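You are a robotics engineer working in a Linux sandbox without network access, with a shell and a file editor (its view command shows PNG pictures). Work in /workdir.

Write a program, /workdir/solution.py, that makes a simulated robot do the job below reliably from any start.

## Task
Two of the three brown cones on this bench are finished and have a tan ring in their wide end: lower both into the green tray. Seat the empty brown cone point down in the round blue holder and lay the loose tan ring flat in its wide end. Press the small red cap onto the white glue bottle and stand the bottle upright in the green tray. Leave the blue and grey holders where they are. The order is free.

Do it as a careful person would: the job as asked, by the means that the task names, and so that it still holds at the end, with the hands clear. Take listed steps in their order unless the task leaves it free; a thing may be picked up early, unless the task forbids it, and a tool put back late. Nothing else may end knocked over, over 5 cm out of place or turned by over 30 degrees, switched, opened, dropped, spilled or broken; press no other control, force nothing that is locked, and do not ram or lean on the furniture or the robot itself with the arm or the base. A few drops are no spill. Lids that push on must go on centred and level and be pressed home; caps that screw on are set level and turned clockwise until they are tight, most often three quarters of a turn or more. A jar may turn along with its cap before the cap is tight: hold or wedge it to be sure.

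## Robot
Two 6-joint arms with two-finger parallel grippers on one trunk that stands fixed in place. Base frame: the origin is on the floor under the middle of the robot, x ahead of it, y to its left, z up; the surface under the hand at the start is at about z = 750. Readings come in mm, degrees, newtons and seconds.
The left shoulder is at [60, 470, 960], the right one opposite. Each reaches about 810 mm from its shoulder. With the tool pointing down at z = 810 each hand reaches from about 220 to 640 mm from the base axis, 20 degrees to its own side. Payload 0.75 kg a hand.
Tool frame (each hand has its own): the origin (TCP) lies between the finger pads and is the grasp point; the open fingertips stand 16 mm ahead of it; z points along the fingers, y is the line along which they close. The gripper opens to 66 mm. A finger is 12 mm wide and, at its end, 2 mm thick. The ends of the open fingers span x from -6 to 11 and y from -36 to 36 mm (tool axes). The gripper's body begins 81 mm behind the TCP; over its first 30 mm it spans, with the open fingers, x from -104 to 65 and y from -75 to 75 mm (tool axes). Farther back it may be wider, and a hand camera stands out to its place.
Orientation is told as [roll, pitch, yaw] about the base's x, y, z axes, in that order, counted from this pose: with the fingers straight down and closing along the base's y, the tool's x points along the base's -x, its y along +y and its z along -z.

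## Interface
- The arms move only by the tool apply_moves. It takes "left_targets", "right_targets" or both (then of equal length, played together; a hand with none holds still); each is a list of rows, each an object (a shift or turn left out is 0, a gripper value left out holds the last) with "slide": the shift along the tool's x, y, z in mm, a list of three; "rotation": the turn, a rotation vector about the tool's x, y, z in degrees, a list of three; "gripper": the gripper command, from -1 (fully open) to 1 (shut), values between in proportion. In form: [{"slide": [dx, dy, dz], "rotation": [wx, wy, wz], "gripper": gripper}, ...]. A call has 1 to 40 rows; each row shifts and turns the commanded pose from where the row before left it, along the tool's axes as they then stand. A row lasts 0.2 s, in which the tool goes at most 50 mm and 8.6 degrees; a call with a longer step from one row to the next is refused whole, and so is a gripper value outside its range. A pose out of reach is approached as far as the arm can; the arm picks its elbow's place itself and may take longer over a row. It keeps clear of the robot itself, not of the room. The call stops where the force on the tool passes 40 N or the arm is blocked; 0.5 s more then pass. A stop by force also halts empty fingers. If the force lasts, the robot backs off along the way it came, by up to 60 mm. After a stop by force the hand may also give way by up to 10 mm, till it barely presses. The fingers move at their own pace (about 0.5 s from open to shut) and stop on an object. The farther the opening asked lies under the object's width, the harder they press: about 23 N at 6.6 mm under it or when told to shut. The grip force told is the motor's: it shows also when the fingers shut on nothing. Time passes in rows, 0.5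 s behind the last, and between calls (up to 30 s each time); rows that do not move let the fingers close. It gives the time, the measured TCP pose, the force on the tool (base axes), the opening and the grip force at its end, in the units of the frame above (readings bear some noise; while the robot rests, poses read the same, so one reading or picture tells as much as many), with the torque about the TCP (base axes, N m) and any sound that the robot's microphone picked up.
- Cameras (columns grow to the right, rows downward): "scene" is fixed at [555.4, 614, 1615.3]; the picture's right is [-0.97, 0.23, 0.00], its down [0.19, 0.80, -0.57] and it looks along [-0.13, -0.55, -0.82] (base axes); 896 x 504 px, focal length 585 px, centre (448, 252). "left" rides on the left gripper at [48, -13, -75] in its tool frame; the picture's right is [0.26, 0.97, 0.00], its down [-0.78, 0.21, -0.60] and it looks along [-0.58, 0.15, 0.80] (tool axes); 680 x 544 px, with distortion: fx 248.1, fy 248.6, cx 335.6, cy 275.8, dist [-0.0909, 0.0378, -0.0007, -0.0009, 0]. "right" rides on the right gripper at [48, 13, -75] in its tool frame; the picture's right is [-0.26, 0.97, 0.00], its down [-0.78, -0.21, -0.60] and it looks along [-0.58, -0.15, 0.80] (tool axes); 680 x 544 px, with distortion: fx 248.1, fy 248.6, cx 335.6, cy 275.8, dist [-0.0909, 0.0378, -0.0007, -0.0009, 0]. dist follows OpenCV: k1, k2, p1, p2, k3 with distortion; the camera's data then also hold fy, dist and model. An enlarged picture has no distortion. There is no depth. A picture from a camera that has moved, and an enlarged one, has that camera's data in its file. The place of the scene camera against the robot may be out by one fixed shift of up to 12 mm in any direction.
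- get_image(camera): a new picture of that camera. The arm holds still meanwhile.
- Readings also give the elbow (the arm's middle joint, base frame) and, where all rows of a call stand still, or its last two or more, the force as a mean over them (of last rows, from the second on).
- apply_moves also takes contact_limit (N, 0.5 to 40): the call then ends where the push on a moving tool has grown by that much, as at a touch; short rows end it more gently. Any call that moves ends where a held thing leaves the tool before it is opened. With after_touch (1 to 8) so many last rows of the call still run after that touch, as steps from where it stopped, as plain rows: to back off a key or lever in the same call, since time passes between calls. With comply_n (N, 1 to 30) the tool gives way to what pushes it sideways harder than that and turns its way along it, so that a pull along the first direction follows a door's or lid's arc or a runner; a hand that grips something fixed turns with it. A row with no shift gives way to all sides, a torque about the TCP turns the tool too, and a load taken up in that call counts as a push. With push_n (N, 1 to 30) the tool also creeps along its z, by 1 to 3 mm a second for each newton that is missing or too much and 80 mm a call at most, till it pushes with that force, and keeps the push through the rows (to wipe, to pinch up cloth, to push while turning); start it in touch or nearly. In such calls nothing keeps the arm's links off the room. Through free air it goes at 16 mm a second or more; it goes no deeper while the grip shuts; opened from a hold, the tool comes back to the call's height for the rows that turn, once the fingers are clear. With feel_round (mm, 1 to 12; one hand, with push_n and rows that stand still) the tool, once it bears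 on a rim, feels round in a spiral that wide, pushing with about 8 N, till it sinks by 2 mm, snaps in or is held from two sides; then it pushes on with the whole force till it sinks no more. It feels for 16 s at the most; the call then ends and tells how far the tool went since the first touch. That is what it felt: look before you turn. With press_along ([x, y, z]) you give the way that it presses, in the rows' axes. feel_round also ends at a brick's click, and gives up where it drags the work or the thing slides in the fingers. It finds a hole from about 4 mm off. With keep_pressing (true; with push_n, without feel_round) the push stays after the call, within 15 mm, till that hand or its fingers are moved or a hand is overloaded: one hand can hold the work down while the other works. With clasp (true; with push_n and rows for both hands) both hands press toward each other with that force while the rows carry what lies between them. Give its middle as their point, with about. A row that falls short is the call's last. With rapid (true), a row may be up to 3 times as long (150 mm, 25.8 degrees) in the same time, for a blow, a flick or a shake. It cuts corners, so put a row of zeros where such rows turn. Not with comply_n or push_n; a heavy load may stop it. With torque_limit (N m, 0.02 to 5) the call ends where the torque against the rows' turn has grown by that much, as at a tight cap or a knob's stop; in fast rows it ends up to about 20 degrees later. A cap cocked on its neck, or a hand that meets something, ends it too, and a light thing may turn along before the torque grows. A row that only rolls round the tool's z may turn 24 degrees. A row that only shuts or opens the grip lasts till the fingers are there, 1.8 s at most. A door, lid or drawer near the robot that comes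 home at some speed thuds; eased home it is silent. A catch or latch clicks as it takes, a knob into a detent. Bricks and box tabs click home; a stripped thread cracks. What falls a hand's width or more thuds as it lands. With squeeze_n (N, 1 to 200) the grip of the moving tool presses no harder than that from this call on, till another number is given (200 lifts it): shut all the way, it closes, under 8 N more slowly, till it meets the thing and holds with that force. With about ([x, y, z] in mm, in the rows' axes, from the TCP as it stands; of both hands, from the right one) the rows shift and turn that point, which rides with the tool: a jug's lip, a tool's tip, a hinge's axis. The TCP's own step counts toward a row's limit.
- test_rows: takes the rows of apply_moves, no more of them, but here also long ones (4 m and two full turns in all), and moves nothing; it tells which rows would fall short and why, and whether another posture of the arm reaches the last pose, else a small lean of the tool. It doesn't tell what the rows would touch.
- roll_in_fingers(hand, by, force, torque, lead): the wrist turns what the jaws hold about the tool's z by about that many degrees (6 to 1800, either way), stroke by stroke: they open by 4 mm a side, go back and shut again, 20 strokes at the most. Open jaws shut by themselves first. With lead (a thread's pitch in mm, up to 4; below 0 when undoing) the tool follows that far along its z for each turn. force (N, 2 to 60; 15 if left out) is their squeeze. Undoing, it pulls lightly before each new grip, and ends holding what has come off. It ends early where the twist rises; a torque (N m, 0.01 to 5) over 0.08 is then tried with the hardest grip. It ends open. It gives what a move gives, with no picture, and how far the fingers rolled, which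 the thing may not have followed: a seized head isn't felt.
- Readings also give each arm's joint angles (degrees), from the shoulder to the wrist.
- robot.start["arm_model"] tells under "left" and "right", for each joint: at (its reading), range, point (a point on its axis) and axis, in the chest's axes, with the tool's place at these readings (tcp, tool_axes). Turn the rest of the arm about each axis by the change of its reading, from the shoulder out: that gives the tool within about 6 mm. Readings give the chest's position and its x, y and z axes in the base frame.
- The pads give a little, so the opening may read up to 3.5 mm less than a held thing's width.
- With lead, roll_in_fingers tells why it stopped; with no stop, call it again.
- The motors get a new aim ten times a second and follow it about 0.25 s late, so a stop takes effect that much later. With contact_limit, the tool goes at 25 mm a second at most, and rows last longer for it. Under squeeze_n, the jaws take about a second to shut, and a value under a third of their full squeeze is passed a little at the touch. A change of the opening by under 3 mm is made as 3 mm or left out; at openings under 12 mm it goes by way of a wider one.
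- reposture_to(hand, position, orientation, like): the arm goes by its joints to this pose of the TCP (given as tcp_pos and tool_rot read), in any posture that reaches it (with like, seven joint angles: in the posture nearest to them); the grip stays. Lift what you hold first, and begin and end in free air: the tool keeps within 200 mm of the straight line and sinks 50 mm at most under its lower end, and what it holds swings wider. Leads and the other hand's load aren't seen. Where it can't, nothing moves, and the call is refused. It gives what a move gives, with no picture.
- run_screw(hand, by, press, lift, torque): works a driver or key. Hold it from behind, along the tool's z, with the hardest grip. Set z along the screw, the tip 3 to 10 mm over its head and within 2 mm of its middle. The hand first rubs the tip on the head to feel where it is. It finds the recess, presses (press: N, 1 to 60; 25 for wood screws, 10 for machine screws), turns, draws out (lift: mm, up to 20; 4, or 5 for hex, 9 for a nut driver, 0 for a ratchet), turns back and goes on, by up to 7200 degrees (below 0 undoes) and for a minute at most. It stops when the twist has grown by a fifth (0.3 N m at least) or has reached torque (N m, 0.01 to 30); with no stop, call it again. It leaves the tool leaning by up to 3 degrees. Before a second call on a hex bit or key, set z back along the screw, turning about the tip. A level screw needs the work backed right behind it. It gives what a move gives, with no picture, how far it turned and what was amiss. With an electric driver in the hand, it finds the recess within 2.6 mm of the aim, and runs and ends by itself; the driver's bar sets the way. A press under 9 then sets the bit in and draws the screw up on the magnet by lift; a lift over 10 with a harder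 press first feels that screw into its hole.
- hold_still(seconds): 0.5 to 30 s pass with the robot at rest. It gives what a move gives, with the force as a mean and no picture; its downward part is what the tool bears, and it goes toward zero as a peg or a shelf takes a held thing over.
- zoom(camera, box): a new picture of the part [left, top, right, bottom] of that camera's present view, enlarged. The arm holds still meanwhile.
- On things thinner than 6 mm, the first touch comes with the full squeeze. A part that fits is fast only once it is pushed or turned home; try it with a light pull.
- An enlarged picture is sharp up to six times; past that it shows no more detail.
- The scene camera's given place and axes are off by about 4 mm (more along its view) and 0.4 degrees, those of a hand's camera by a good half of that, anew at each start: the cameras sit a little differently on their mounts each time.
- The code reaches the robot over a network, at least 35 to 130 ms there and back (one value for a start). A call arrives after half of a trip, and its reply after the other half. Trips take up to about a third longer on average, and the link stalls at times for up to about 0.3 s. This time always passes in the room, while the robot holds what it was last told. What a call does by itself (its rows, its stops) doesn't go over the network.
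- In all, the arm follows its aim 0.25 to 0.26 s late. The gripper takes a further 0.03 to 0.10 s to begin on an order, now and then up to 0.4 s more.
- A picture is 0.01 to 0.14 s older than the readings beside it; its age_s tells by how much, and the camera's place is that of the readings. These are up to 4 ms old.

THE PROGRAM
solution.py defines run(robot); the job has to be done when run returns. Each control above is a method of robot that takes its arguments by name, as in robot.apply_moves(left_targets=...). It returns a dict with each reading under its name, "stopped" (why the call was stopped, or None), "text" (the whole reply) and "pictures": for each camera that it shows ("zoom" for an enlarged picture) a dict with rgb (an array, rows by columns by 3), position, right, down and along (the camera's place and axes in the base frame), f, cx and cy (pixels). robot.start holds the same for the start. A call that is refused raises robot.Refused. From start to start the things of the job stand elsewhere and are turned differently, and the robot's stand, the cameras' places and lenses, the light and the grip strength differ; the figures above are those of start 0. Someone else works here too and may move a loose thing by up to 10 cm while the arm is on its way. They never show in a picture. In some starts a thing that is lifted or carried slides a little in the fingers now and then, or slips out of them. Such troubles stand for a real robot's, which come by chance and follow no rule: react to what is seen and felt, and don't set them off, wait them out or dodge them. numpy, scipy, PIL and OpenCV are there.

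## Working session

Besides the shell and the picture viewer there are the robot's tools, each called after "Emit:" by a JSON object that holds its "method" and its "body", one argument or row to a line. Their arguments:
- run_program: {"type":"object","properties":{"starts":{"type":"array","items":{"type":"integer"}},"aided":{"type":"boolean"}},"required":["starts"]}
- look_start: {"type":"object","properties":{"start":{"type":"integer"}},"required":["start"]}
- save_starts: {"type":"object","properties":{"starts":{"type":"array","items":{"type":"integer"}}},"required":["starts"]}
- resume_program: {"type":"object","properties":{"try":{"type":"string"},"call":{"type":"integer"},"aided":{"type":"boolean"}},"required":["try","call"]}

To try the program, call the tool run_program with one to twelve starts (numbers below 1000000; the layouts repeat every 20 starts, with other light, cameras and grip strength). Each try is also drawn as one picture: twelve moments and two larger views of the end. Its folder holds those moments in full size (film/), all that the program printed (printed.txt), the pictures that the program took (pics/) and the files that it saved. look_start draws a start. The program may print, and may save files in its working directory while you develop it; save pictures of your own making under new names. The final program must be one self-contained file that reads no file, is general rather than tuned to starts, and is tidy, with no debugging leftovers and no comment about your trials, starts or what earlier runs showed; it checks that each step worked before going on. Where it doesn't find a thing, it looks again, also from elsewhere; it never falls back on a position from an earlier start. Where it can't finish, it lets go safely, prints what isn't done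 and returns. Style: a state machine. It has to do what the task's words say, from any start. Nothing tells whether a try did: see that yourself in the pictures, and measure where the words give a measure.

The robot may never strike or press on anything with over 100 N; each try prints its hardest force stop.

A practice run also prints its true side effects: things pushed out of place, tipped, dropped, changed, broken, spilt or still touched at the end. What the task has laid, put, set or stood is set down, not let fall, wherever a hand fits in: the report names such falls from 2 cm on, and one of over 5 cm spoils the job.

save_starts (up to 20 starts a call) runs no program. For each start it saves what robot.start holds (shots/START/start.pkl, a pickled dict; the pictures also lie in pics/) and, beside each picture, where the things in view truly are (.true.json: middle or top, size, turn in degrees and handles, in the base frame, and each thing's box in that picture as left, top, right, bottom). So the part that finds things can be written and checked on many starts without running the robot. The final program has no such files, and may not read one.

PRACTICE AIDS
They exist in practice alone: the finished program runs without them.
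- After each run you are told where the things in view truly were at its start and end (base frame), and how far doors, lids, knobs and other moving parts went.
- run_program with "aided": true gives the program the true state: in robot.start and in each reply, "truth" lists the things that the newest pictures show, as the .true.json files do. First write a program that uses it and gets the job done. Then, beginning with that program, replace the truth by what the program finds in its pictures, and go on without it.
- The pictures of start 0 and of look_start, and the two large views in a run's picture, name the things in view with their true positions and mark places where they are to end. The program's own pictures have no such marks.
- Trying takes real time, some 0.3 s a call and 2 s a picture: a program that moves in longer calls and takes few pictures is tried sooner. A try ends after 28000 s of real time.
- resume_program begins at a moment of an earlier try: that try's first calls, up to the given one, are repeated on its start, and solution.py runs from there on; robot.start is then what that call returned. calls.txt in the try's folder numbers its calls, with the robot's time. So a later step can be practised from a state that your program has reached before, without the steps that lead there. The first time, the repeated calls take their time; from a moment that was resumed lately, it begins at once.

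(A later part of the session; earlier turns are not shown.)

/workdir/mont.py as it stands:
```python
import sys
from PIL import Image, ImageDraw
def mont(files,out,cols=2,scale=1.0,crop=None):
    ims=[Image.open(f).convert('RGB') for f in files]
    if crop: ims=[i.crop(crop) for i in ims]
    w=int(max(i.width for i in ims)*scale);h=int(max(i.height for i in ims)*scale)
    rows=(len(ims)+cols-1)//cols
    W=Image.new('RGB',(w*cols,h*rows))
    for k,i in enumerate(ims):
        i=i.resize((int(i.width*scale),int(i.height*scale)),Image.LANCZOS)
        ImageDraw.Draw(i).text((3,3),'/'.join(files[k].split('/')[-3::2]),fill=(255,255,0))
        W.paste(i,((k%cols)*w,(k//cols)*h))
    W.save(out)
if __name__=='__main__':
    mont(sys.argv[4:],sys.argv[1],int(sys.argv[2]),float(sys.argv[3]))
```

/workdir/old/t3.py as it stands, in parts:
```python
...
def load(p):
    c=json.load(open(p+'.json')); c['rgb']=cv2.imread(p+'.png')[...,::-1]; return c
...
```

```bash
cd /workdir && cat src/g_job.py && cat dev_log.py && cat am.py
```

```text
# ---------------------------------------------------------------- the job

STEPS = {"first cone": "tray", "second cone": "tray", "cap": "bottle", "bottle": "tray",
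         "empty cone": "blue holder", "ring": "empty cone"}
UNDONE = {"first cone": "a finished cone is not in the tray", "second cone": "a finished cone is not in the tray",
          "cap": "the cap is not pressed onto the bottle", "bottle": "the bottle does not stand in the tray",
          "empty cone": "the empty cone is not seated in the blue holder", "ring": "the ring does not lie flat in its cone"}
MOST_ATTEMPTS = 7
MOST_TRANSITIONS = 400
COMFORTABLE = 16.0
GRIP_SLACK = np.array([1.5, 0.6, 1.5, 2.0, 3.0, 2.0])
SLIP_SLACK = np.array([2.0, 0.2, 2.0, 0.7, 3.0, 0.7])
RING_SEAT = 78.0


class Job:
    """The state machine. Each state is a method that returns the next one."""

    def __init__(self, robot):
        self.world = World(robot)
        self.things = self.world.things
        self.attempts = collections.Counter()
        self.arm = self.thing = self.host = self.way = self.way_out = None
        self.calibrated = False

    def run(self):
        state = self.survey
        for _ in range(MOST_TRANSITIONS):
            try:
                state = state()
            except Trouble as trouble:
                print(f"{state.__name__}: {trouble}")
                state = self.recover
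            if state is None:
                break
        undone = [UNDONE[name] for name in STEPS if not self.done(name)]
        print("Not done: " + "; ".join(undone) if undone else "The job is done.")

    # -------- what is known

    def known(self, name):
        return name in self.things and self.things[name].trust > 0

    def done(self, name):
        if not (self.known(name) and STEPS[name] in self.things):
            return False
        thing, host = self.things[name], self.things[STEPS[name]]
        if name == "ring":
            return thing.carrier is host and tilt(thing.local) < 8
        if name == "cap":
            return thing.carrier is host
        if name == "empty cone":
            return thing.carrier is None and self.world.holder_of(thing) is host
        return thing.carrier is None and self.world.in_tray(thing) and (thing.shape is CONE or tilt(thing.T) < 10)

    def ready(self, name):
        """Whether the step can be begun as things stand."""
        if self.done(name) or not (self.known(name) and self.known(STEPS[name])):
            return False
        host = self.things[STEPS[name]]
        if name == "empty cone":
            return all(self.world.holder_of(t) is not host for t in self.things.values())
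        if name == "ring":
            return self.done("empty cone")
        return name != "cap" or tilt(host.T) < 10

    def doubtful(self):
        return [name for name, kind in KINDS.items() if name not in self.things or self.things[name].trust < kind.sure + 0.08]

    def sort_cones(self, view):
        """Swaps the names of two cones if the empty one shows a ring and another shows none."""
        cones = [t for t in self.things.values() if t.shape is CONE and t.seen > 0.3 and not astray(t)]
        tan = {t: self.world.tan_in_mouth(view, t) for t in cones}
        filled = next((t for t in cones if t.name == "empty cone" and tan[t] > 0.3 and not self.world.riders(t)), None)
        empty = next((t for t in cones if t.name != "empty cone" and tan[t] < 0.12), None)
        if filled and empty:
            filled.name, empty.name = empty.name, filled.name
            self.things.update({filled.name: filled, empty.name: empty})
        first, second = (self.things.get(name) for name in ("first cone", "second cone"))
        if first and second and self.world.holder_of(second) is self.things.get("blue holder", second):
            first.name, second.name = second.name, first.name
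            self.things.update({first.name: first, second.name: second})

    def overlook(self, point, arms):
        arm, q = lookout(point, arms)
        go(self.world, arm, q)
        return self.world.view(arm.side)

    def views(self):
        """Views of the bench, for as long as something is missing: ever closer and from elsewhere."""
        world = self.world
        yield world.view("scene")
        if not self.calibrated:
            for arm in world.arms.values():
                points = [t.position for t in self.things.values() if t.shape is CONE] or [np.r_[450, 0, BENCH_Z]]
                with contextlib.suppress(OutOfReach):
                    yield self.overlook(min(points, key=lambda p: np.linalg.norm(p - arm.shoulder)), [arm])
            self.calibrated = True
        lost = [self.things[name].middle for name in self.doubtful() if name in self.things]
        focus = lost[0] if lost else np.r_[420, 0, BENCH_Z]
        points = sorted(box((420, 640), (-400, -200, 0, 200, 400), (BENCH_Z,)), key=lambda p: np.linalg.norm(p - focus))
        for point in [focus * [1, 1, 0] + BENCH_Z * UP] + points:
            if not self.doubtful():
                return
            yield world.zoom(point, 330)
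            if self.doubtful():
                with contextlib.suppress(OutOfReach):
                    yield self.overlook(point, world.arms.values())

    def sight(self, *wanted):
        """Looks through the working hand's camera and makes sure that nothing has moved."""
        world, arm = self.world, self.arm
        if arm.held:
            world.belief.loosen(arm.held, SLIP_SLACK)
        moved = world.look(world.view(arm.side))
        if moved:
            raise Trouble(f"the {moved[0].name} has moved")
        for thing in wanted:
            if not thing.trust:
                raise Trouble(f"the {thing.name} is gone")

    def holding(self):
        narrowest, widest = KINDS[self.thing.name].widths
        return narrowest < self.arm.opening < widest

    def check_hold(self):
        if not self.holding():
            raise Trouble(f"the fingers do not hold the {self.thing.name}")

    # -------- states

    def survey(self):
        for arm in self.world.arms.values():
            park(self.world, arm)
        for view in self.views():
            self.world.look(view)
            for name in self.doubtful():
                self.world.find(view, name)
            self.sort_cones(view)
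        return self.choose

    def choose(self):
        """Takes the first step that can be done in comfort, else the least awkward one."""
        options = []
        for name, host in STEPS.items():
            if self.ready(name) and self.attempts[name] < MOST_ATTEMPTS:
                way = plan_transfer(self.world, self.things[name], self.things[host])
                if way:
                    cost = way.cost + (100 if name == "bottle" and not self.done("cap") else 0)
                    options.append((cost, name, way))
                    if cost < COMFORTABLE:
                        break
        if not options:
            return self.finish
        _, name, self.way = min(options)
        self.arm, self.thing, self.host = self.way.arm, self.things[name], self.things[STEPS[name]]
        self.attempts[name] += 1
        return self.approach

    def approach(self):
        arm, thing, grip, kind = self.arm, self.thing, self.way.pose, KINDS[self.thing.name]
        arm.grip(kind.opening)
        go(self.world, arm, self.way.q)
        self.sight(thing)
        self.way_out = backed(thing.T @ grip, kind.standoff)
        if arm.miss(self.way_out) > 4:
            arm.move(self.way_out)
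        arm.move(backed(thing.T @ grip, 0.45 * kind.standoff), 12, 2.0)
        self.sight(thing)
        arm.move(thing.T @ grip, 10, 1.5)
        self.sight(thing)
        if arm.miss(thing.T @ grip) > 2:
            arm.move(thing.T @ grip, 10, 1.5)
        return self.grip

    def grip(self):
        arm, thing = self.arm, self.thing
        arm.grip(0)
        self.check_hold()
        holder = self.world.holder_of(thing)
        if holder:
            holder.local = pose(holder.position, rot_z(bearing(thing.T[:3, 0])))
        thing.ride(arm)
        arm.held, self.way_out = thing, None
        across = apply(thing.local, apply(inverse(thing.local), FINGER_TIP)[2] * UP)[1]
        thing.local = shifted(thing.local, [0, -across, 0])
        self.world.belief.restart(thing, GRIP_SLACK)
        arm.move(shifted(arm.T, KINDS[thing.name].lift * UP), 12)
        return self.carry

    def carry(self):
        self.check_hold()
        self.sight(self.host)
        self.way = next(places(self.world, self.arm, self.thing, self.host, inverse(self.thing.local)), None)
        if self.way is None:
            raise Trouble("no way to its place")
        travel(self.world, self.arm, self.way.q)
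        return self.lower

    def over_place(self, height):
        """The tool pose that holds the thing this high over its place."""
        return shifted(self.host.T @ self.way.pose, height * UP) @ inverse(self.thing.local)

    def lower(self):
        arm, hover = self.arm, hover_height(self.thing, self.host)
        self.check_hold()
        self.sight(self.host)
        self.way_out = self.over_place(hover)
        arm.move(self.way_out, 12, 3.0)
        if self.host.shape is TRAY:
            arm.move(self.over_place(15), 12)
            self.sight(self.host)
            arm.move(self.over_place(0), 8, 2.0)
            return self.release
        for _ in range(3):
            arm.move(self.over_place(hover - 17), 8, 1.0)
            self.sight(self.host)
            if arm.miss(self.over_place(hover - 17)) < 1.5:
                break
        if self.thing.shape is CAP:
            return self.press
        arm.move(self.over_place(0), 8, 1.0)
        return self.release

    def press(self):
        arm = self.arm
        arm.move(self.over_place(4), 6)
        self.sight()
        arm.press(self.over_place(0), 24)
        self.sight()
        return self.release

    def release(self):
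        arm, thing, host, kind = self.arm, self.thing, self.host, KINDS[self.thing.name]
        self.check_hold()
        arm.grip(kind.opening)
        arm.held, thing.trust = None, 0.0
        if thing.shape is CAP:
            self.world.mount(thing, host, self.way.pose, [0.5, 0.5, 4, 1, 1, 1])
        elif thing.shape is RING:
            self.world.mount(thing, host, pose(RING_SEAT * UP, self.way.pose[:3, :3]), [2, 2, 4, 6, 6, 8])
        else:
            self.world.settle(thing)
        self.way_out = backed(arm.T, kind.standoff)
        arm.move(self.way_out, 10)
        self.way_out = None
        return self.check

    def check(self):
        world = self.world
        world.look(world.view(self.arm.side))
        world.look(world.view("scene"))
        return self.choose if all(self.known(name) for name in self.things) else self.survey

    def recover(self):
        arm, way_out, self.way_out = self.arm, self.way_out, None
        if arm is None:
            return self.survey
        if arm.held and not self.holding():
            self.world.settle(arm.held)
            arm.held.trust, arm.held = 0.0, None
        if not arm.held:
            arm.grip(KINDS[self.thing.name].opening)
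        if way_out is not None:
            arm.move(way_out, 12)
        if arm.held:
            self.attempts[self.thing.name] += 1
            return self.carry if self.attempts[self.thing.name] < MOST_ATTEMPTS else None
        return self.survey

    def finish(self):
        for arm in self.world.arms.values():
            park(self.world, arm)
        return None


def run(robot):
    Job(robot).run()


import pickle,time,io
np.set_printoptions(precision=1,suppress=True,linewidth=200)
_LOG=open('log.txt','w'); _N=[0]; _T0=time.time(); _LAST={}
def L(*a): print(*a,file=_LOG,flush=True)
_SHAPES={k:v for k,v in list(globals().items()) if isinstance(v,Shape)}
for _s in (1,-1): _SHAPES['BLADES%d'%_s]=BLADES[_s]; _SHAPES['KNUCKLES%d'%_s]=KNUCKLES[_s]
def _plain(w,view):
    def ref(b): return None if b is None else ('arm',b.side) if isinstance(b,Arm) else ('thing',b.name)
    def own(o):
        if o is w.scene: return ('scene',)
        for h,a in w.arms.items():
            if o is a.camera: return ('camera',h)
        return ref(o)
    return dict(cov=w.belief.covariance.astype(np.float64),spans=[(own(o),s.start,s.stop) for o,s in w.belief.spans.items()],scene=w.scene.local,
        arms={h:dict(q=a.q,errors=a.errors,opening=a.opening,held=a.held and a.held.name,camera=a.camera.local) for h,a in w.arms.items()},
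        things={n:dict(local=t.local,carrier=ref(t.carrier),trust=t.trust) for n,t in w.things.items()},
        cam=view.camera.carrier.side if view.camera.carrier else 'scene',meta=view.meta,truth=_LAST.get('truth'))
_vinit=View.__init__
def _vi(self,picture,*a,**k): _vinit(self,picture,*a,**k); self.meta={k:v for k,v in picture.items() if k!='rgb'}
View.__init__=_vi
_TN={CONE:('finished cone','brown cone'),RING:('tan ring',),CAP:('glue bottle cap',),BOTTLE:('glue bottle',),TRAY:('green packing tray',),BLUE_HOLDER:('cone holder',),GREY_HOLDER:('cone holder',)}
def _err(t):
    c=[x for x in _LAST.get('truth') or [] if x['name'] in _TN[t.shape] and 'centre' in x]
    if not c: return ''
    x=min(c,key=lambda x:np.linalg.norm(t.middle-x['centre'])); return ' e%s t%d/%d'%(np.round(t.middle-x['centre']).astype(int),tilt(t.T),x['tilt'])
_look=World.look
def _lk(w,view):
    _N[0]+=1; st=_plain(w,view); pickle.dump(st,open('s%03d.pkl'%_N[0],'wb')); cv2.imwrite('s%03d.png'%_N[0],view.rgb[...,::-1])
    t0=time.time(); r=_look(w,view); job=_LAST['job']
    L(' look %d %s %.1fs'%(_N[0],st['cam'],time.time()-t0),' | '.join('%s %.1f %.2f%s'%(n[:4],t.seen,t.quality,_err(t) if t in (job.thing,job.host) else '') for n,t in w.things.items() if t.seen>0.1 or t in (job.thing,job.host)),'MOVED' if r else '',[t.name for t in r] or '')
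    a=view.camera.carrier
    if a and job.thing: L('     errors',a.errors,'in tool',apply(inverse(a.T),job.thing.middle),'axis',(a.T[:3,:3].T@job.thing.T[:3,2]*100).round(),'doubt %.1f'%w.belief.doubt(job.thing,job.host if a.held else a))
    im=(255*(view.rgb/255.)**0.7).astype(np.uint8); al=list(w.things.values())+view.blinds
    for t in list(w.things.values())+[b for b in view.blinds if b.name=='finger' and b.carrier is a]:
        if not view.covers(t): continue
        o=Outline(view,t,al)
        if o.count<1: continue
        off,ww=o.measure(4)
        for uv,d,k in zip(o.uv,off,ww):
            x,y=np.round(uv).astype(int); im[max(y,0):y+2,max(x,0):x+2]=(0,255,0) if k>0.4 and abs(d)<1.5 else (255,0,255)
    cv2.imwrite('a%03d.jpg'%_N[0],im[...,::-1])
    return r
World.look=_lk
_find=World.find
def _fd(w,view,name,near=None):
    t0=time.time(); r=_find(w,view,name,near); t=w.things.get(name)
    L('  find',name,r,'%.1fs'%(time.time()-t0),*(('%.2f'%t.trust,t.middle,_err(t)) if r else ())); return r
World.find=_fd
class _Rob:
    def __init__(s,r): s._r=r; s.start=r.start; s.Refused=r.Refused; s.n=0
    def __getattr__(s,k):
        f=getattr(s._r,k)
        def g(**a):
            r=f(**a); s.n+=1
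            if 'truth' in r and r.get('pictures'): _LAST['truth']=r['truth']
            if 't' in r: _LAST['t']=r['t']
            if k in('apply_moves','reposture_to'):
                tx=r['text']
                odd=[l for l in tx.split('\n') if not l.startswith(('t:','left_','right_','chest','left joints allow','right joints allow'))]
                if r['stopped'] or odd: L('   !!',s.n,k,r['stopped'],' / '.join(odd)[:300])
            return r
        return g
_move=Arm.move
def _mv(a,T,pace=20,tolerance=np.inf):
    n=a.robot.n; r=_move(a,T,pace,tolerance); L('   move %s calls %d..%d miss %.1f'%(T[:3,3],n+1,a.robot.n,r),difference(a.T,T),'F',np.array(a.reply[a.side+'_force'])); return r
Arm.move=_mv
_grip=Arm.grip
def _gp(a,o,**k): _grip(a,o,**k); L('   grip',o,'->',a.opening,a.reply[a.side+'_gripper_force'])
Arm.grip=_gp
_press=Arm.press
def _pr(a,T,*x,**k):
    send=a.send
    def sd(*y,**z): send(*y,**z); L('    press',a.robot.n,difference(a.T,T),'cmd',a.command-a.q,'F',np.array(a.reply[a.side+'_force']),a.opening)
    a.send=sd
    try: return _press(a,T,*x,**k)
    finally: del a.send
Arm.press=_pr
def _wrap(name):
    f=getattr(Job,name)
    def g(self):
        L('==',name,self.thing and self.thing.name,'call',self.world.robot.n,'t',_LAST.get('t'),'real %d'%(time.time()-_T0))
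        try: r=f(self)
        except Trouble as e: L('TROUBLE',e); raise
        if name in('choose','carry') and self.way: L('   way',self.thing.name,self.arm.side,'%.1f'%self.way.cost,self.way.q.round())
        return r
    g.__name__=name; setattr(Job,name,g)
for _n in 'survey choose approach grip carry lower press release check recover finish put_back nudge'.split():
    if hasattr(Job,_n): _wrap(_n)
def run(robot):
    job=Job(_Rob(robot)); _LAST['job']=job; job.run()
import sys,glob
from mont import mont
d=glob.glob(f'/workdir/runs/{int(sys.argv[1]):03d}_start{sys.argv[2]}')[0]; ks=[int(k) for k in sys.argv[5:]]
fs=[f'{d}/a{k:03d}.jpg' for k in ks] or sorted(glob.glob(d+'/a*.jpg'))
from PIL import Image, ImageDraw
ims=[Image.open(f) for f in fs]; cols=int(sys.argv[3]); sc=float(sys.argv[4]); w,h=int(680*sc),int(430*sc)
W=Image.new('RGB',(w*cols,h*((len(ims)+cols-1)//cols)))
for k,(f,i) in enumerate(zip(fs,ims)):
    i=i.crop((0,0,680,430)) if i.width==680 else i.crop((50,0,847,504))
    i=i.resize((w,h),Image.LANCZOS); ImageDraw.Draw(i).text((3,3),f[-7:-4],fill=(255,255,0)); W.paste(i,((k%cols)*w,(k//cols)*h))
W.save('/workdir/pics/m.png')
```

```bash
cd /workdir && sed -n 283,305p src/c_vision.py && cat watchdog.txt && ls runs && cat runs/009_start10/log.txt | cut -c1-260 | sed -n 1,400p | grep -n -A60 "== approach cap"
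```

```text
    def keep(self):
        covariance = self.root @ self.remaining @ self.root.T
        self.belief.covariance = (covariance + covariance.T) / 2 + 1e-9 * np.eye(len(covariance))

    def undo(self):
        for owner, state in self.before:
            vars(owner).update(state, **{key: vars(owner)[key] for key in ("seen", "quality") if key in state})


def unexplained(view, colour, others):
    """The colour's likeness, without what known things account for."""
    like = view.likeness(colour).copy()
    for other in others:
        if other.shape is not TRAY and (other.shape.colour == colour or colour in ("tan", "white")):
            for part in other.shape.parts:
                uv, inside = view.project(apply(other.T, part.points))
                if inside.any():
                    corners = np.clip(uv, -5000, 5000).round().astype(np.int32)
                    cv2.fillConvexPoly(like, cv2.convexHull(corners), 0.0)
    return like


def hunches(view, thing, others, rests, low, high):
import os as _os, threading as _th, sys as _sys
def _dog():
    print('WATCHDOG'); _sys.stdout.flush(); _os._exit(3)
_t=_th.Timer(LIMIT,_dog); _t.daemon=True; _t.start()
002_start5
003_start5
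004_start5
005_start10
005_start5
005_start7
006_start1
006_start2
006_start3
007_start0
007_start12
007_start13
007_start14
007_start16
007_start19
007_start3
007_start4
007_start7
007_start8
008_start10
009_start10
87:== approach cap call 69 t 139.0 real 212
88-   grip 36 -> 35.8 0.1
89- look 20 right 0.1s tray 0.2 0.35 | blue 0.5 0.96 | seco 0.3 0.42 | empt 0.5 0.66 | cap 1.0 0.60 e[-1 -5 -1] t0/0 | bott 0.0 0.00 e[ 0 -5  0] t0/0  
90-     errors [-1.1  0.1 -0.3  3.6 -1.1 -2.  -5.3 -8.1 -1.2] in tool [ 5.5 -0.1 73.9] axis [-34.  -1. -94.] doubt 1.0
91-   move [345.2  58.1 807.5] calls 74..75 miss 1.0 [-0.3  0.   1.  -0.   0.  -0.3] F [-2.  -3.8 -2.8]
92- look 21 right 0.1s tray 0.2 0.36 | blue 0.4 0.99 | empt 0.4 0.55 | cap 1.0 0.53 e[-1 -5 -1] t0/0 | bott 0.0 0.00 e[-1 -5  0] t0/0  
93-     errors [-0.9  0.1 -0.4  3.3 -1.5 -1.8 -5.3 -8.8 -1.5] in tool [ 7.  -0.4 42.2] axis [-35.  -0. -94.] doubt 0.8
94-   move [349.9  66.1 782.1] calls 77..77 miss 1.2 [ 0.7 -0.7  0.6 -0.1 -0.  -0.4] F [-3.8 -9.5 -1.4]
95- look 22 right 0.1s tray 0.2 0.40 | blue 0.4 0.98 | empt 0.2 0.62 | cap 1.0 0.36 e[-1 -5 -1] t0/0 | bott 0.0 0.00 e[ 0 -5  0] t0/0  
96-     errors [-1.   0.2 -0.4  3.3 -1.5 -1.7 -5.4 -8.8 -1.5] in tool [ 6.1  1.2 15. ] axis [-34.  -0. -94.] doubt 0.8
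97-== grip cap call 78 t 158.1 real 237
98-   grip 0 -> 12.2 24.0
99-   move [350.4  65.3 822.4] calls 80..80 miss 2.9 [-0.7 -2.3 -1.4 -0.4  0.1 -0. ] F [ -4.9 -10.5  -3.8]
100-== carry cap call 80 t 161.6 real 241
101- look 23 right 0.1s tray 0.1 0.00 | blue 0.1 1.00 | seco 0.2 0.49 | cap 0.5 0.93 e[-1 -6 -1] t0/1 | bott 0.0 0.00 e[-1 -5  0] t0/0  
102-     errors [-1.   0.2 -0.4  3.3 -1.5 -1.7 -5.4 -8.8 -1.5] in tool [ 6.  -0.1 14.8] axis [-33.  -1. -94.] doubt 4.5
103-   way cap right 0.1 [ 54.  20.  93.   1.  49. -10.]
104-== lower cap call 82 t 165.8 real 249
105- look 24 right 0.1s tray 0.3 0.66 | grey 0.5 0.86 | seco 0.7 0.41 | cap 0.5 0.96 e[ 0 -6 -1] t0/1 | bott 1.0 0.60 e[ 0 -5  0] t0/0  
106-     errors [-0.9  0.2 -0.5  3.4 -1.2 -1.6 -5.7 -8.7 -1. ] in tool [ 6.1 -0.1 15.3] axis [-33.  -1. -95.] doubt 2.6
107-   move [345.8 -70.  914.6] calls 84..84 miss 2.8 [-1.4 -0.7 -2.3 -0.2  0.2  0. ] F [-0.6 -2.2 -1.8]
108-   move [345.8 -70.  897.6] calls 85..89 miss 1.3 [-0.2 -0.7 -1.1 -0.1 -0.  -0. ] F [-1.8 -4.6 -2.3]
109-  find second cone False 0.6s
110- look 25 right 0.8s tray 0.3 0.64 | grey 0.5 0.82 | seco 0.6 0.22 | cap 0.5 0.96 e[-1 -5 -1] t0/1 | bott 1.0 0.60 e[ 0 -5  0] t0/0  
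111-     errors [-0.9  0.2 -0.5  3.4 -1.2 -1.6 -5.8 -8.7 -0.9] in tool [ 6.1 -0.1 15.6] axis [-33.  -1. -95.] doubt 2.8
112-== press cap call 90 t 175.8 real 268
113-   move [345.7 -70.2 863.9] calls 91..91 miss 1.9 [-0.5  0.1  1.8  0.2  0.  -0.1] F [-0.4 -1.6 -0.8]
114-  find second cone False 0.6s
115- look 26 right 0.8s tray 0.2 0.57 | grey 0.4 0.75 | seco 0.4 0.05 | cap 0.6 0.97 e[-1 -5 -1] t0/1 | bott 0.7 0.51 e[ 0 -5  0] t0/0  
116-     errors [-0.9  0.2 -0.5  3.4 -1.1 -1.6 -5.8 -8.7 -0.9] in tool [ 6.2 -0.1 15.6] axis [-31.  -1. -95.] doubt 2.8
117-    press 93 [-1.6 -4.3  5.9 -0.8  0.5 -0.4] cmd [ 0.1  0.  -0.9 -0.1  0.2 -0.2] F [ -8.8 -12.7   0.7] 12.2
118-    press 94 [-1.6 -4.   2.4 -1.   0.7 -0.2] cmd [ 0.2  0.3 -0.6 -0.  -0.1 -0.2] F [-5.9 -8.9  5.3] 12.2
119-   !! 95 apply_moves None heard: snap
120-    press 95 [-0.4  0.3  1.  -0.3  0.1  0.1] cmd [ 0.1  1.   0.1  0.1  0.1 -0.2] F [ 1.3  0.8 14.5] 12.2
121-    press 96 [-0.4  0.6  0.8 -0.1 -0.   0.1] cmd [-0.   1.7  0.5  0.2  0.2 -0.3] F [ 0.7 -0.2 19.5] 12.0
122-    press 97 [-0.7  0.4  0.2 -0.1  0.1  0.2] cmd [-0.   2.3  0.9  0.1  0.4 -0.1] F [ 7.6  9.  26.4] 12.0
123-    press 98 [-2.3 -1.6 -3.8 -0.5  0.5  0.4] cmd [-0.   2.7  1.  -0.2  0.5  0.3] F [-1.1 -0.2 26.6] 12.5
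124-    press 99 [-1.6 -1.1 -4.1 -0.3  0.3 -0.1] cmd [-0.1  3.8  1.4 -0.   0.2 -0.1] F [-2.9 -3.7 35.1] 12.2
125-    press 100 [ -2.9  -3.1 -14.3  -1.1   0.9  -0. ] cmd [-0.1  3.5  1.5 -0.   0.4 -0.1] F [ 0.3  1.3 35.2] 13.0
126-    press 101 [ -1.5  -2.5 -20.8  -0.4   0.3  -0.2] cmd [-0.1  4.1  1.3  0.   0.1 -0.3] F [ 1.8  2.4 37.2] 13.0
127-   !! 102 apply_moves None heard: pop
128-    press 102 [  0.9   2.  -20.4   0.8  -0.5  -0.3] cmd [-0.2  3.   0.5  0.1 -0.2 -0.7] F [-3.4 -6.1 27.6] 13.0
129-    press 103 [  2.2   4.  -20.1   1.   -0.6   0.1] cmd [-0.2  1.1 -0.2 -0.2 -0.2 -0.2] F [-5.7 -6.6 14.7] 13.2
130-    press 104 [  4.1   4.8 -19.    1.   -1.    0.3] cmd [-0.1 -0.9 -0.7 -0.1 -0.1  0.1] F [-5.5 -4.9 -0.3] 13.0
131-  find second cone False 0.6s
132-  find bottle False 1.1s
133- look 27 right 1.8s tray 0.2 0.51 | grey 0.4 0.66 | seco 0.2 0.03 | cap 0.3 0.33 e[ -2  -7 -23] t2/1 | bott 0.8 0.24 e[ -4 -10  -1] t0/4  
134-     errors [-0.9  0.2 -0.5  3.4 -1.2 -1.6 -5.8 -8.7 -0.8] in tool [ 6.9 -0.1 15.3] axis [-30.  -2. -95.] doubt 2.8
135-== release cap call 105 t 193.1 real 303
136-   grip 36 -> 36.0 0.1
137-   move [340.4 -81.9 898.2] calls 107..107 miss 1.5 [ 0.5 -1.2 -0.7 -0.   0.  -0. ] F [-4.7 -4.3 -3.2]
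138-== check cap call 107 t 198.8 real 309
139-  find second cone False 0.6s
140- look 28 right 0.8s tray 0.6 0.61 | grey 0.5 0.79 | firs 0.4 0.39 | seco 0.4 0.26 | empt 0.9 0.75 | cap 1.0 0.90 e[-2 -7  2] t0/0 | bott 0.7 0.41 e[-2 -7  0] t0/0  
141-     errors [-0.9  0.2 -0.5  3.4 -1.1 -1.7 -5.9 -8.6 -0.8] in tool [ 4.   1.9 50.7] axis [-34.  -2. -94.] doubt 1.3
142- look 29 scene 0.1s tray 0.7 0.90 | blue 0.9 0.98 | grey 1.0 0.97 | firs 1.0 0.54 | seco 1.0 0.71 | empt 1.0 0.73 | ring 1.0 0.92 | cap 0.7 0.95 e[-1 -5 -1] t0/0 | bott 0.7 0.54 e[-2 -7  0] t0/0  
143-== choose cap call 109 t 198.8 real 314
144-   way bottle right 7.7 [ 44.  16. 107.  30.  41. -66.]
145-== approach bottle call 109 t 198.8 real 314
146-   grip 42 -> 42.0 0.1
147-  find tray False 0.2s
```

```bash
cd /workdir && ls runs/009_start10 | head -30; sed -n 85,110p runs/009_start10/calls.txt | cut -c1-400
```

```text
a001.jpg
a002.jpg
a003.jpg
a004.jpg
a005.jpg
a006.jpg
a007.jpg
a008.jpg
a009.jpg
a010.jpg
a011.jpg
a012.jpg
a013.jpg
a014.jpg
a015.jpg
a016.jpg
a017.jpg
a018.jpg
a019.jpg
a020.jpg
a021.jpg
a022.jpg
a023.jpg
a024.jpg
a025.jpg
a026.jpg
a027.jpg
a028.jpg
a029.jpg
a030.jpg
85 169.4 s apply_moves
86 171.1 s apply_moves
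87 172.6 s apply_moves
88 174.3 s apply_moves
89 175.8 s apply_moves
90 175.9 s get_image
91 179.2 s apply_moves
92 179.3 s get_image
93 181.0 s apply_moves
94 182.0 s apply_moves
95 183.2 s apply_moves
96 184.1 s apply_moves
97 185.1 s apply_moves
98 186.0 s apply_moves
99 187.2 s apply_moves
100 188.1 s apply_moves
101 189.3 s apply_moves
102 190.4 s apply_moves
103 191.8 s apply_moves
104 193.1 s apply_moves
105 193.2 s get_image
106 196.0 s apply_moves
107 198.8 s apply_moves
108 198.8 s get_image
109 199.7 s get_image
110 201.2 s apply_moves
```

```bash
cd /workdir && ls runs/009_start10 | grep -v -E '^(a|s)[0-9]{3}\.' ; cat runs/009_start10/printed.txt; python -c "
import pickle
s=pickle.load(open('runs/009_start10/s029.pkl','rb'))
for x in s['truth']: print(x)
"; cat runs/009_start10/log.txt | cut -c1-260 | sed -n 1,86p
```

```text
calls.txt
film
film.png
log.txt
pics
printed.txt
solution.py
The job is done.
{'name': 'finished cone', 'centre': [546.0, 37.0, 772.0], 'size': [82.0, 71.0, 99.0], 'yaw': 13.0, 'tilt': 71, 'foot_top_z': [706.0, 838.0]}
{'name': 'green packing tray', 'centre': [570.0, 14.0, 775.0], 'size': [250.0, 300.0, 50.0], 'yaw': -90.0, 'tilt': 0, 'foot_top_z': [750.0, 800.0]}
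{'name': 'finished cone', 'centre': [509.0, -34.0, 772.0], 'size': [82.0, 71.0, 99.0], 'yaw': 145.0, 'tilt': 71, 'foot_top_z': [706.0, 838.0]}
{'name': 'brown cone', 'centre': [598.0, 223.0, 799.0], 'size': [82.0, 71.0, 99.0], 'yaw': 106.0, 'tilt': 0, 'foot_top_z': [750.0, 849.0]}
{'name': 'blue cone holder', 'top': [355.0, 164.0, 755.0], 'size': [36.0, 36.0], 'yaw': -90.0}
{'name': 'tan ring', 'centre': [425.0, 358.0, 758.0], 'size': [67.0, 58.0, 16.0], 'yaw': 122.0, 'tilt': 0, 'foot_top_z': [750.0, 766.0]}
{'name': 'glue bottle', 'centre': [348.0, -64.0, 804.0], 'size': [34.0, 23.0, 108.0], 'yaw': -74.0, 'tilt': 0, 'foot_top_z': [750.0, 858.0]}
{'name': 'green packing tray', 'top': [570.0, 14.0, 754.0], 'size': [228.0, 278.0], 'yaw': -90.0}
{'name': 'glue bottle cap', 'centre': [348.0, -64.0, 846.0], 'size': [15.0, 15.0, 34.0], 'yaw': -90.0, 'tilt': 0, 'foot_top_z': [829.0, 863.0]}
{'name': 'cone holder', 'centre': [399.0, -176.0, 776.0], 'size': [84.0, 80.0, 52.0], 'yaw': -90.0, 'tilt': 0, 'foot_top_z': [750.0, 802.0]}
{'name': 'cone holder', 'centre': [355.0, 164.0, 776.0], 'size': [84.0, 80.0, 52.0], 'yaw': -90.0, 'tilt': 0, 'foot_top_z': [750.0, 802.0]}
{'name': 'marker pen', 'centre': [650.0, -236.0, 759.0], 'size': [135.0, 20.0, 18.0], 'yaw': -90.0, 'tilt': 0, 'foot_top_z': [750.0, 768.0]}
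== survey None call 0 t None real 0
 look 1 scene 0.0s   
  find tray True 0.2s 0.72 [568.3   8.  774.9]  e[-2 -6  0] t0/0
  find blue holder True 0.0s 0.73 [351.6 155.8 775.1]  e[-3 -8 -1] t0/0
  find grey holder True 0.1s 0.77 [ 399.4 -183.2  775. ]  e[-1 -7 -1] t0/0
  find first cone True 0.1s 0.97 [350.7 156.2 802.6]  e[-4 -8 -1] t0/0
  find second cone True 0.1s 0.98 [ 398.2 -183.6  802.6]  e[-2 -8 -1] t0/0
  find empty cone True 0.1s 0.72 [593.8 216.4 798.7]  e[-4 -7  0] t0/0
  find ring True 0.1s 0.94 [419.3 350.4 757.6]  e[-6 -8  0] t0/0
  find cap True 0.0s 0.90 [345.5  61.9 766.3]  e[-5 -8 -1] t0/0
  find bottle True 0.5s 0.82 [342.7 -74.3 804. ]  e[-3 -8  0] t0/0
 look 2 left 0.2s tray 0.7 0.34 | blue 0.7 0.98 | firs 0.7 0.87 | empt 0.2 0.89 | ring 1.0 0.81 | cap 1.0 0.98 | bott 0.4 0.44  
 look 3 right 0.2s tray 0.7 0.53 | blue 0.4 1.00 | grey 0.7 0.91 | seco 0.7 0.86 | empt 0.4 0.67 | cap 1.0 1.00 | bott 1.0 0.56  
== choose None call 10 t 22.2 real 23
   way first cone left 5.8 [ -8.  28. 133.  92. -67. -19.]
== approach first cone call 10 t 22.2 real 25
   grip 66.0 -> 66.0 0.1
 look 4 left 0.2s tray 0.7 0.67 e[ 0 -5  0] t0/0 | blue 0.8 0.80 | firs 0.7 0.85 e[-2 -5 -1] t0/0 | empt 0.2 0.83  
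     errors [ 1.   0.2  0.1 -3.8 -1.6 -0.7 -5.5 -1.2  1.9] in tool [13.5  3.9 95.6] axis [-94.   2. -33.] doubt 1.1
   move [352.1 243.1 847.8] calls 17..17 miss 1.9 [ 0.2 -0.6 -1.8 -0.1  0.2  0.1] F [ 1.2 -0.4 -3.6]
   move [352.4 204.4 833.4] calls 18..19 miss 1.3 [ 0.3 -0.8 -1.   0.2 -0.  -0.2] F [ 3.1 -0.7 -2.5]
 look 5 left 0.1s tray 0.6 0.77 e[-1 -5  0] t0/0 | blue 0.8 0.74 | firs 0.7 0.88 e[-2 -5 -1] t0/0  
     errors [ 1.   0.2  0.1 -3.8 -1.5 -0.7 -5.8 -1.7  1.7] in tool [12.2  0.5 51.4] axis [-94.  -0. -35.] doubt 0.9
   move [352.7 172.8 821.5] calls 21..22 miss 0.8 [-0.2 -0.7  0.2 -0.  -0.   0. ] F [-2.8 -0.1 -0.8]
 look 6 left 0.1s tray 0.5 0.78 e[-1 -5  0] t0/0 | blue 0.6 0.65 | firs 0.7 0.66 e[-2 -5 -1] t0/0  
     errors [ 1.   0.1  0.1 -3.8 -1.5 -0.8 -6.  -2.2  1.4] in tool [13.5 -0.1 18.7] axis [-94.  -0. -34.] doubt 0.7
== grip first cone call 23 t 46.7 real 58
   grip 0 -> 51.8 23.8
   move [352.9 172.  881.9] calls 25..25 miss 2.0 [-0.6 -0.4 -1.7  0.1  0.2 -0.2] F [-0.9  2.1 -3.5]
== carry first cone call 25 t 51.0 real 66
 look 7 left 0.1s tray 0.6 0.56 e[-1 -5  0] t0/0 | blue 0.3 0.84 | firs 0.8 0.74 e[-2 -5 -1] t0/0 | cap 0.4 0.65 | bott 0.4 0.46  
     errors [ 1.1  0.1  0.1 -3.9 -1.6 -0.6 -5.7 -2.1  1.4] in tool [13.4  0.3 18.5] axis [-93.  -1. -36.] doubt 1.3
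   way first cone left 5.0 [ -44.   49.   57.   16.   50. -114.]
== lower first cone call 29 t 63.3 real 87
 look 8 left 0.1s tray 0.1 0.99 e[-1 -5  0] t0/0 | firs 0.8 0.79 e[-2 -6 -1] t71/72 | empt 0.8 0.99  
     errors [ 1.2 -0.1 -0.  -3.8 -1.5 -1.3 -6.7 -2.2  0.8] in tool [13.4  0.3 18.7] axis [-94.  -1. -35.] doubt 2.7
   move [542.8  48.7 855.9] calls 31..31 miss 1.8 [ 0.6 -0.3  1.6 -0.3  0.1 -0. ] F [ 3.9 -4.  -1.7]
   move [542.8  48.7 805.9] calls 32..32 miss 3.3 [-0.6 -2.2  2.3 -0.  -0.1  0. ] F [-12.3  13.   -1. ]
 look 9 left 0.1s tray 0.2 0.99 e[ 0 -5  0] t0/0 | firs 0.8 0.73 e[-1 -5 -2] t70/71 | empt 0.5 0.98  
     errors [ 1.3 -0.  -0.1 -3.7 -1.5 -1.4 -7.1 -2.   0.9] in tool [13.5  0.3 18.6] axis [-93.  -1. -36.] doubt 2.1
   move [543.4  48.8 790.7] calls 34..34 miss 1.6 [-1.  -1.2  0.   0.1  0.1 -0.1] F [ 2.2 -1.   0.1]
== release first cone call 34 t 69.9 real 102
   grip 66.0 -> 65.5 0.1
   move [510.7  61.7 857.4] calls 36..36 miss 1.4 [ 0.3  1.1 -0.7  0.1  0.  -0.1] F [-3.4  5.2 -1.2]
== check first cone call 36 t 74.0 real 108
 look 10 left 0.1s tray 0.3 1.00 e[ 0 -5  0] t0/0 | firs 1.0 0.94 e[-1 -5 -1] t71/71 | empt 1.0 0.88  
     errors [ 1.3 -0.  -0.1 -3.7 -1.5 -1.3 -7.2 -1.9  0.9] in tool [14.5  0.6 95.6] axis [-94.  -1. -34.] doubt 0.8
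 look 11 scene 0.1s tray 0.6 0.89 e[-1 -5  0] t0/0 | blue 0.1 0.97 | grey 0.8 0.97 | firs 1.0 0.55 e[-1 -5 -1] t71/71 | seco 0.7 0.98 | empt 1.0 0.70 | ring 1.0 0.93 | bott 1.0 0.81  
== choose first cone call 38 t 74.0 real 111
   way second cone right 14.5 [   7.   27.  121. -104.  -62.   38.]
== approach second cone call 38 t 74.0 real 113
   grip 66.0 -> 66.0 0.0
 look 12 right 0.2s tray 0.5 0.75 e[ 0 -5  0] t0/0 | blue 0.1 0.55 | grey 0.8 0.64 | firs 0.3 0.85 | seco 0.6 0.94 e[-1 -6 -2] t0/0 | empt 0.5 0.97 | cap 0.6 0.82 | bott 1.0 0.36  
     errors [-1.2  0.1 -0.2  3.8 -1.5 -1.8 -5.7 -7.9 -1.1] in tool [ 5.7 -0.9 95.2] axis [-89.  -0. -46.] doubt 1.1
   move [ 400.3 -260.   857.3] calls 46..46 miss 1.5 [ 0.1 -0.8 -1.1 -0.4 -0.2  0.2] F [-1.   1.4 -1.8]
   move [ 399.9 -223.7  837.6] calls 47..47 miss 0.8 [ 0.2 -0.1 -0.6 -0.5 -0.   0.2] F [-5.2 -0.7  0.8]
  find bottle False 0.9s
 look 13 right 1.1s tray 0.5 0.69 e[ 0 -5  0] t0/0 | blue 0.1 0.72 | grey 0.8 0.66 | firs 0.2 0.89 | seco 0.6 0.97 e[-1 -6 -2] t0/0 | empt 0.2 0.83 | cap 0.7 0.87 | bott 0.8 0.30  
     errors [-1.2  0.1 -0.2  3.8 -1.5 -1.8 -5.7 -7.7 -1.3] in tool [10.3  0.2 53.5] axis [-88.  -0. -48.] doubt 0.8
   move [ 399.6 -194.1  821.6] calls 49..52 miss 1.5 [ 1.2 -0.5  0.3  0.1 -0.2 -0.3] F [ 0.8  0.2 -2.2]
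 look 14 right 0.1s tray 0.3 0.73 e[ 0 -5  0] t0/0 | blue 0.1 0.98 | grey 0.6 0.65 | seco 0.6 0.93 e[-1 -6 -2] t0/0 | empt 0.1 0.00 | cap 0.5 0.81 | bott 0.6 0.39  
     errors [-1.2  0.1 -0.3  3.9 -1.5 -1.7 -5.9 -7.8 -1.5] in tool [11.5  1.4 20.7] axis [-88.  -0. -47.] doubt 0.7
== grip second cone call 53 t 109.7 real 159
   grip 0 -> 53.0 23.5
   move [ 400.1 -194.4  881.5] calls 55..55 miss 1.0 [-0.1 -0.1  1.  -0.2 -0.1  0.4] F [-1.2 -1.2 -0.7]
== carry second cone call 55 t 114.2 real 166
 look 15 right 0.1s tray 0.4 0.83 e[ 0 -5  0] t0/0 | blue 0.5 0.90 | grey 0.4 0.83 | firs 0.8 0.69 | seco 0.8 0.83 e[ 0 -6 -2] t0/0 | empt 0.2 0.91 | cap 1.0 0.90 | bott 1.0 0.43  
     errors [-1.2  0.2 -0.3  3.6 -1.5 -1.8 -5.9 -7.6 -0.9] in tool [10.6 -0.1 20.4] axis [-87.   0. -49.] doubt 1.2
   way second cone right 10.2 [ 43.  45.  61.   4.  53. 124.]
== lower second cone call 59 t 127.2 real 188
 look 16 right 0.1s tray 0.2 1.00 e[ 0 -5  0] t0/0 | grey 0.3 0.87 | firs 0.5 0.87 | seco 0.7 0.81 e[ 0 -4  1] t80/81 | cap 0.4 0.92  
     errors [-1.2 -0.  -0.2  3.9 -1.1 -2.  -5.3 -8.1 -0.9] in tool [10.6 -0.1 20.5] axis [-87.   0. -48.] doubt 1.0
   move [506.5 -50.5 866.1] calls 61..61 miss 1.7 [-1.5 -0.5 -0.3 -0.   0.2  0.1] F [6.7 6.1 0.3]
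   move [506.5 -50.5 816.1] calls 62..62 miss 2.1 [-1.  -0.4 -1.8 -0.2  0.1  0.2] F [ 5.6  4.4 -1.3]
 look 17 right 0.1s tray 0.1 1.00 e[ 0 -5  0] t0/0 | grey 0.1 0.69 | firs 0.4 0.57 | seco 0.8 0.81 e[-1 -3  1] t79/80  
     errors [-1.2 -0.  -0.2  3.9 -1.2 -1.9 -5.4 -8.  -1.1] in tool [10.6 -0.1 20.4] axis [-87.   0. -49.] doubt 1.1
   move [506.5 -50.5 801. ] calls 64..65 miss 1.1 [-0.1 -0.8 -0.5 -0.2  0.   0.2] F [ 1.3  2.1 -0.7]
== release second cone call 65 t 134.9 real 203
   grip 66.0 -> 65.8 0.2
   move [489.7 -76.2 869.4] calls 67..67 miss 0.6 [-0.  -0.1  0.6  0.1 -0.1 -0.1] F [12.3 10.3  1.2]
== check second cone call 67 t 139.0 real 209
 look 18 right 0.1s tray 0.3 0.99 e[ 0 -4  0] t0/0 | grey 0.5 0.95 | firs 0.5 0.89 | seco 1.0 0.51 e[ 0 -4 -1] t71/71 | cap 0.4 0.86 | bott 0.5 0.64  
     errors [-1.2 -0.  -0.2  3.9 -1.1 -2.  -5.1 -8.1 -1.3] in tool [  3.1  -5.  107.2] axis [-77.  -6. -63.] doubt 0.6
 look 19 scene 0.1s tray 0.6 0.89 e[ 0 -4  0] t0/0 | blue 0.9 1.00 | grey 0.5 0.92 | firs 1.0 0.53 | seco 0.9 0.77 e[ 0 -4 -1] t71/71 | empt 1.0 0.71 | ring 1.0 0.93 | cap 1.0 0.78 | bott 0.3 0.56  
== choose second cone call 69 t 139.0 real 211
   way cap right 3.4 [63. 44. 68. -5. 50.  4.]
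```

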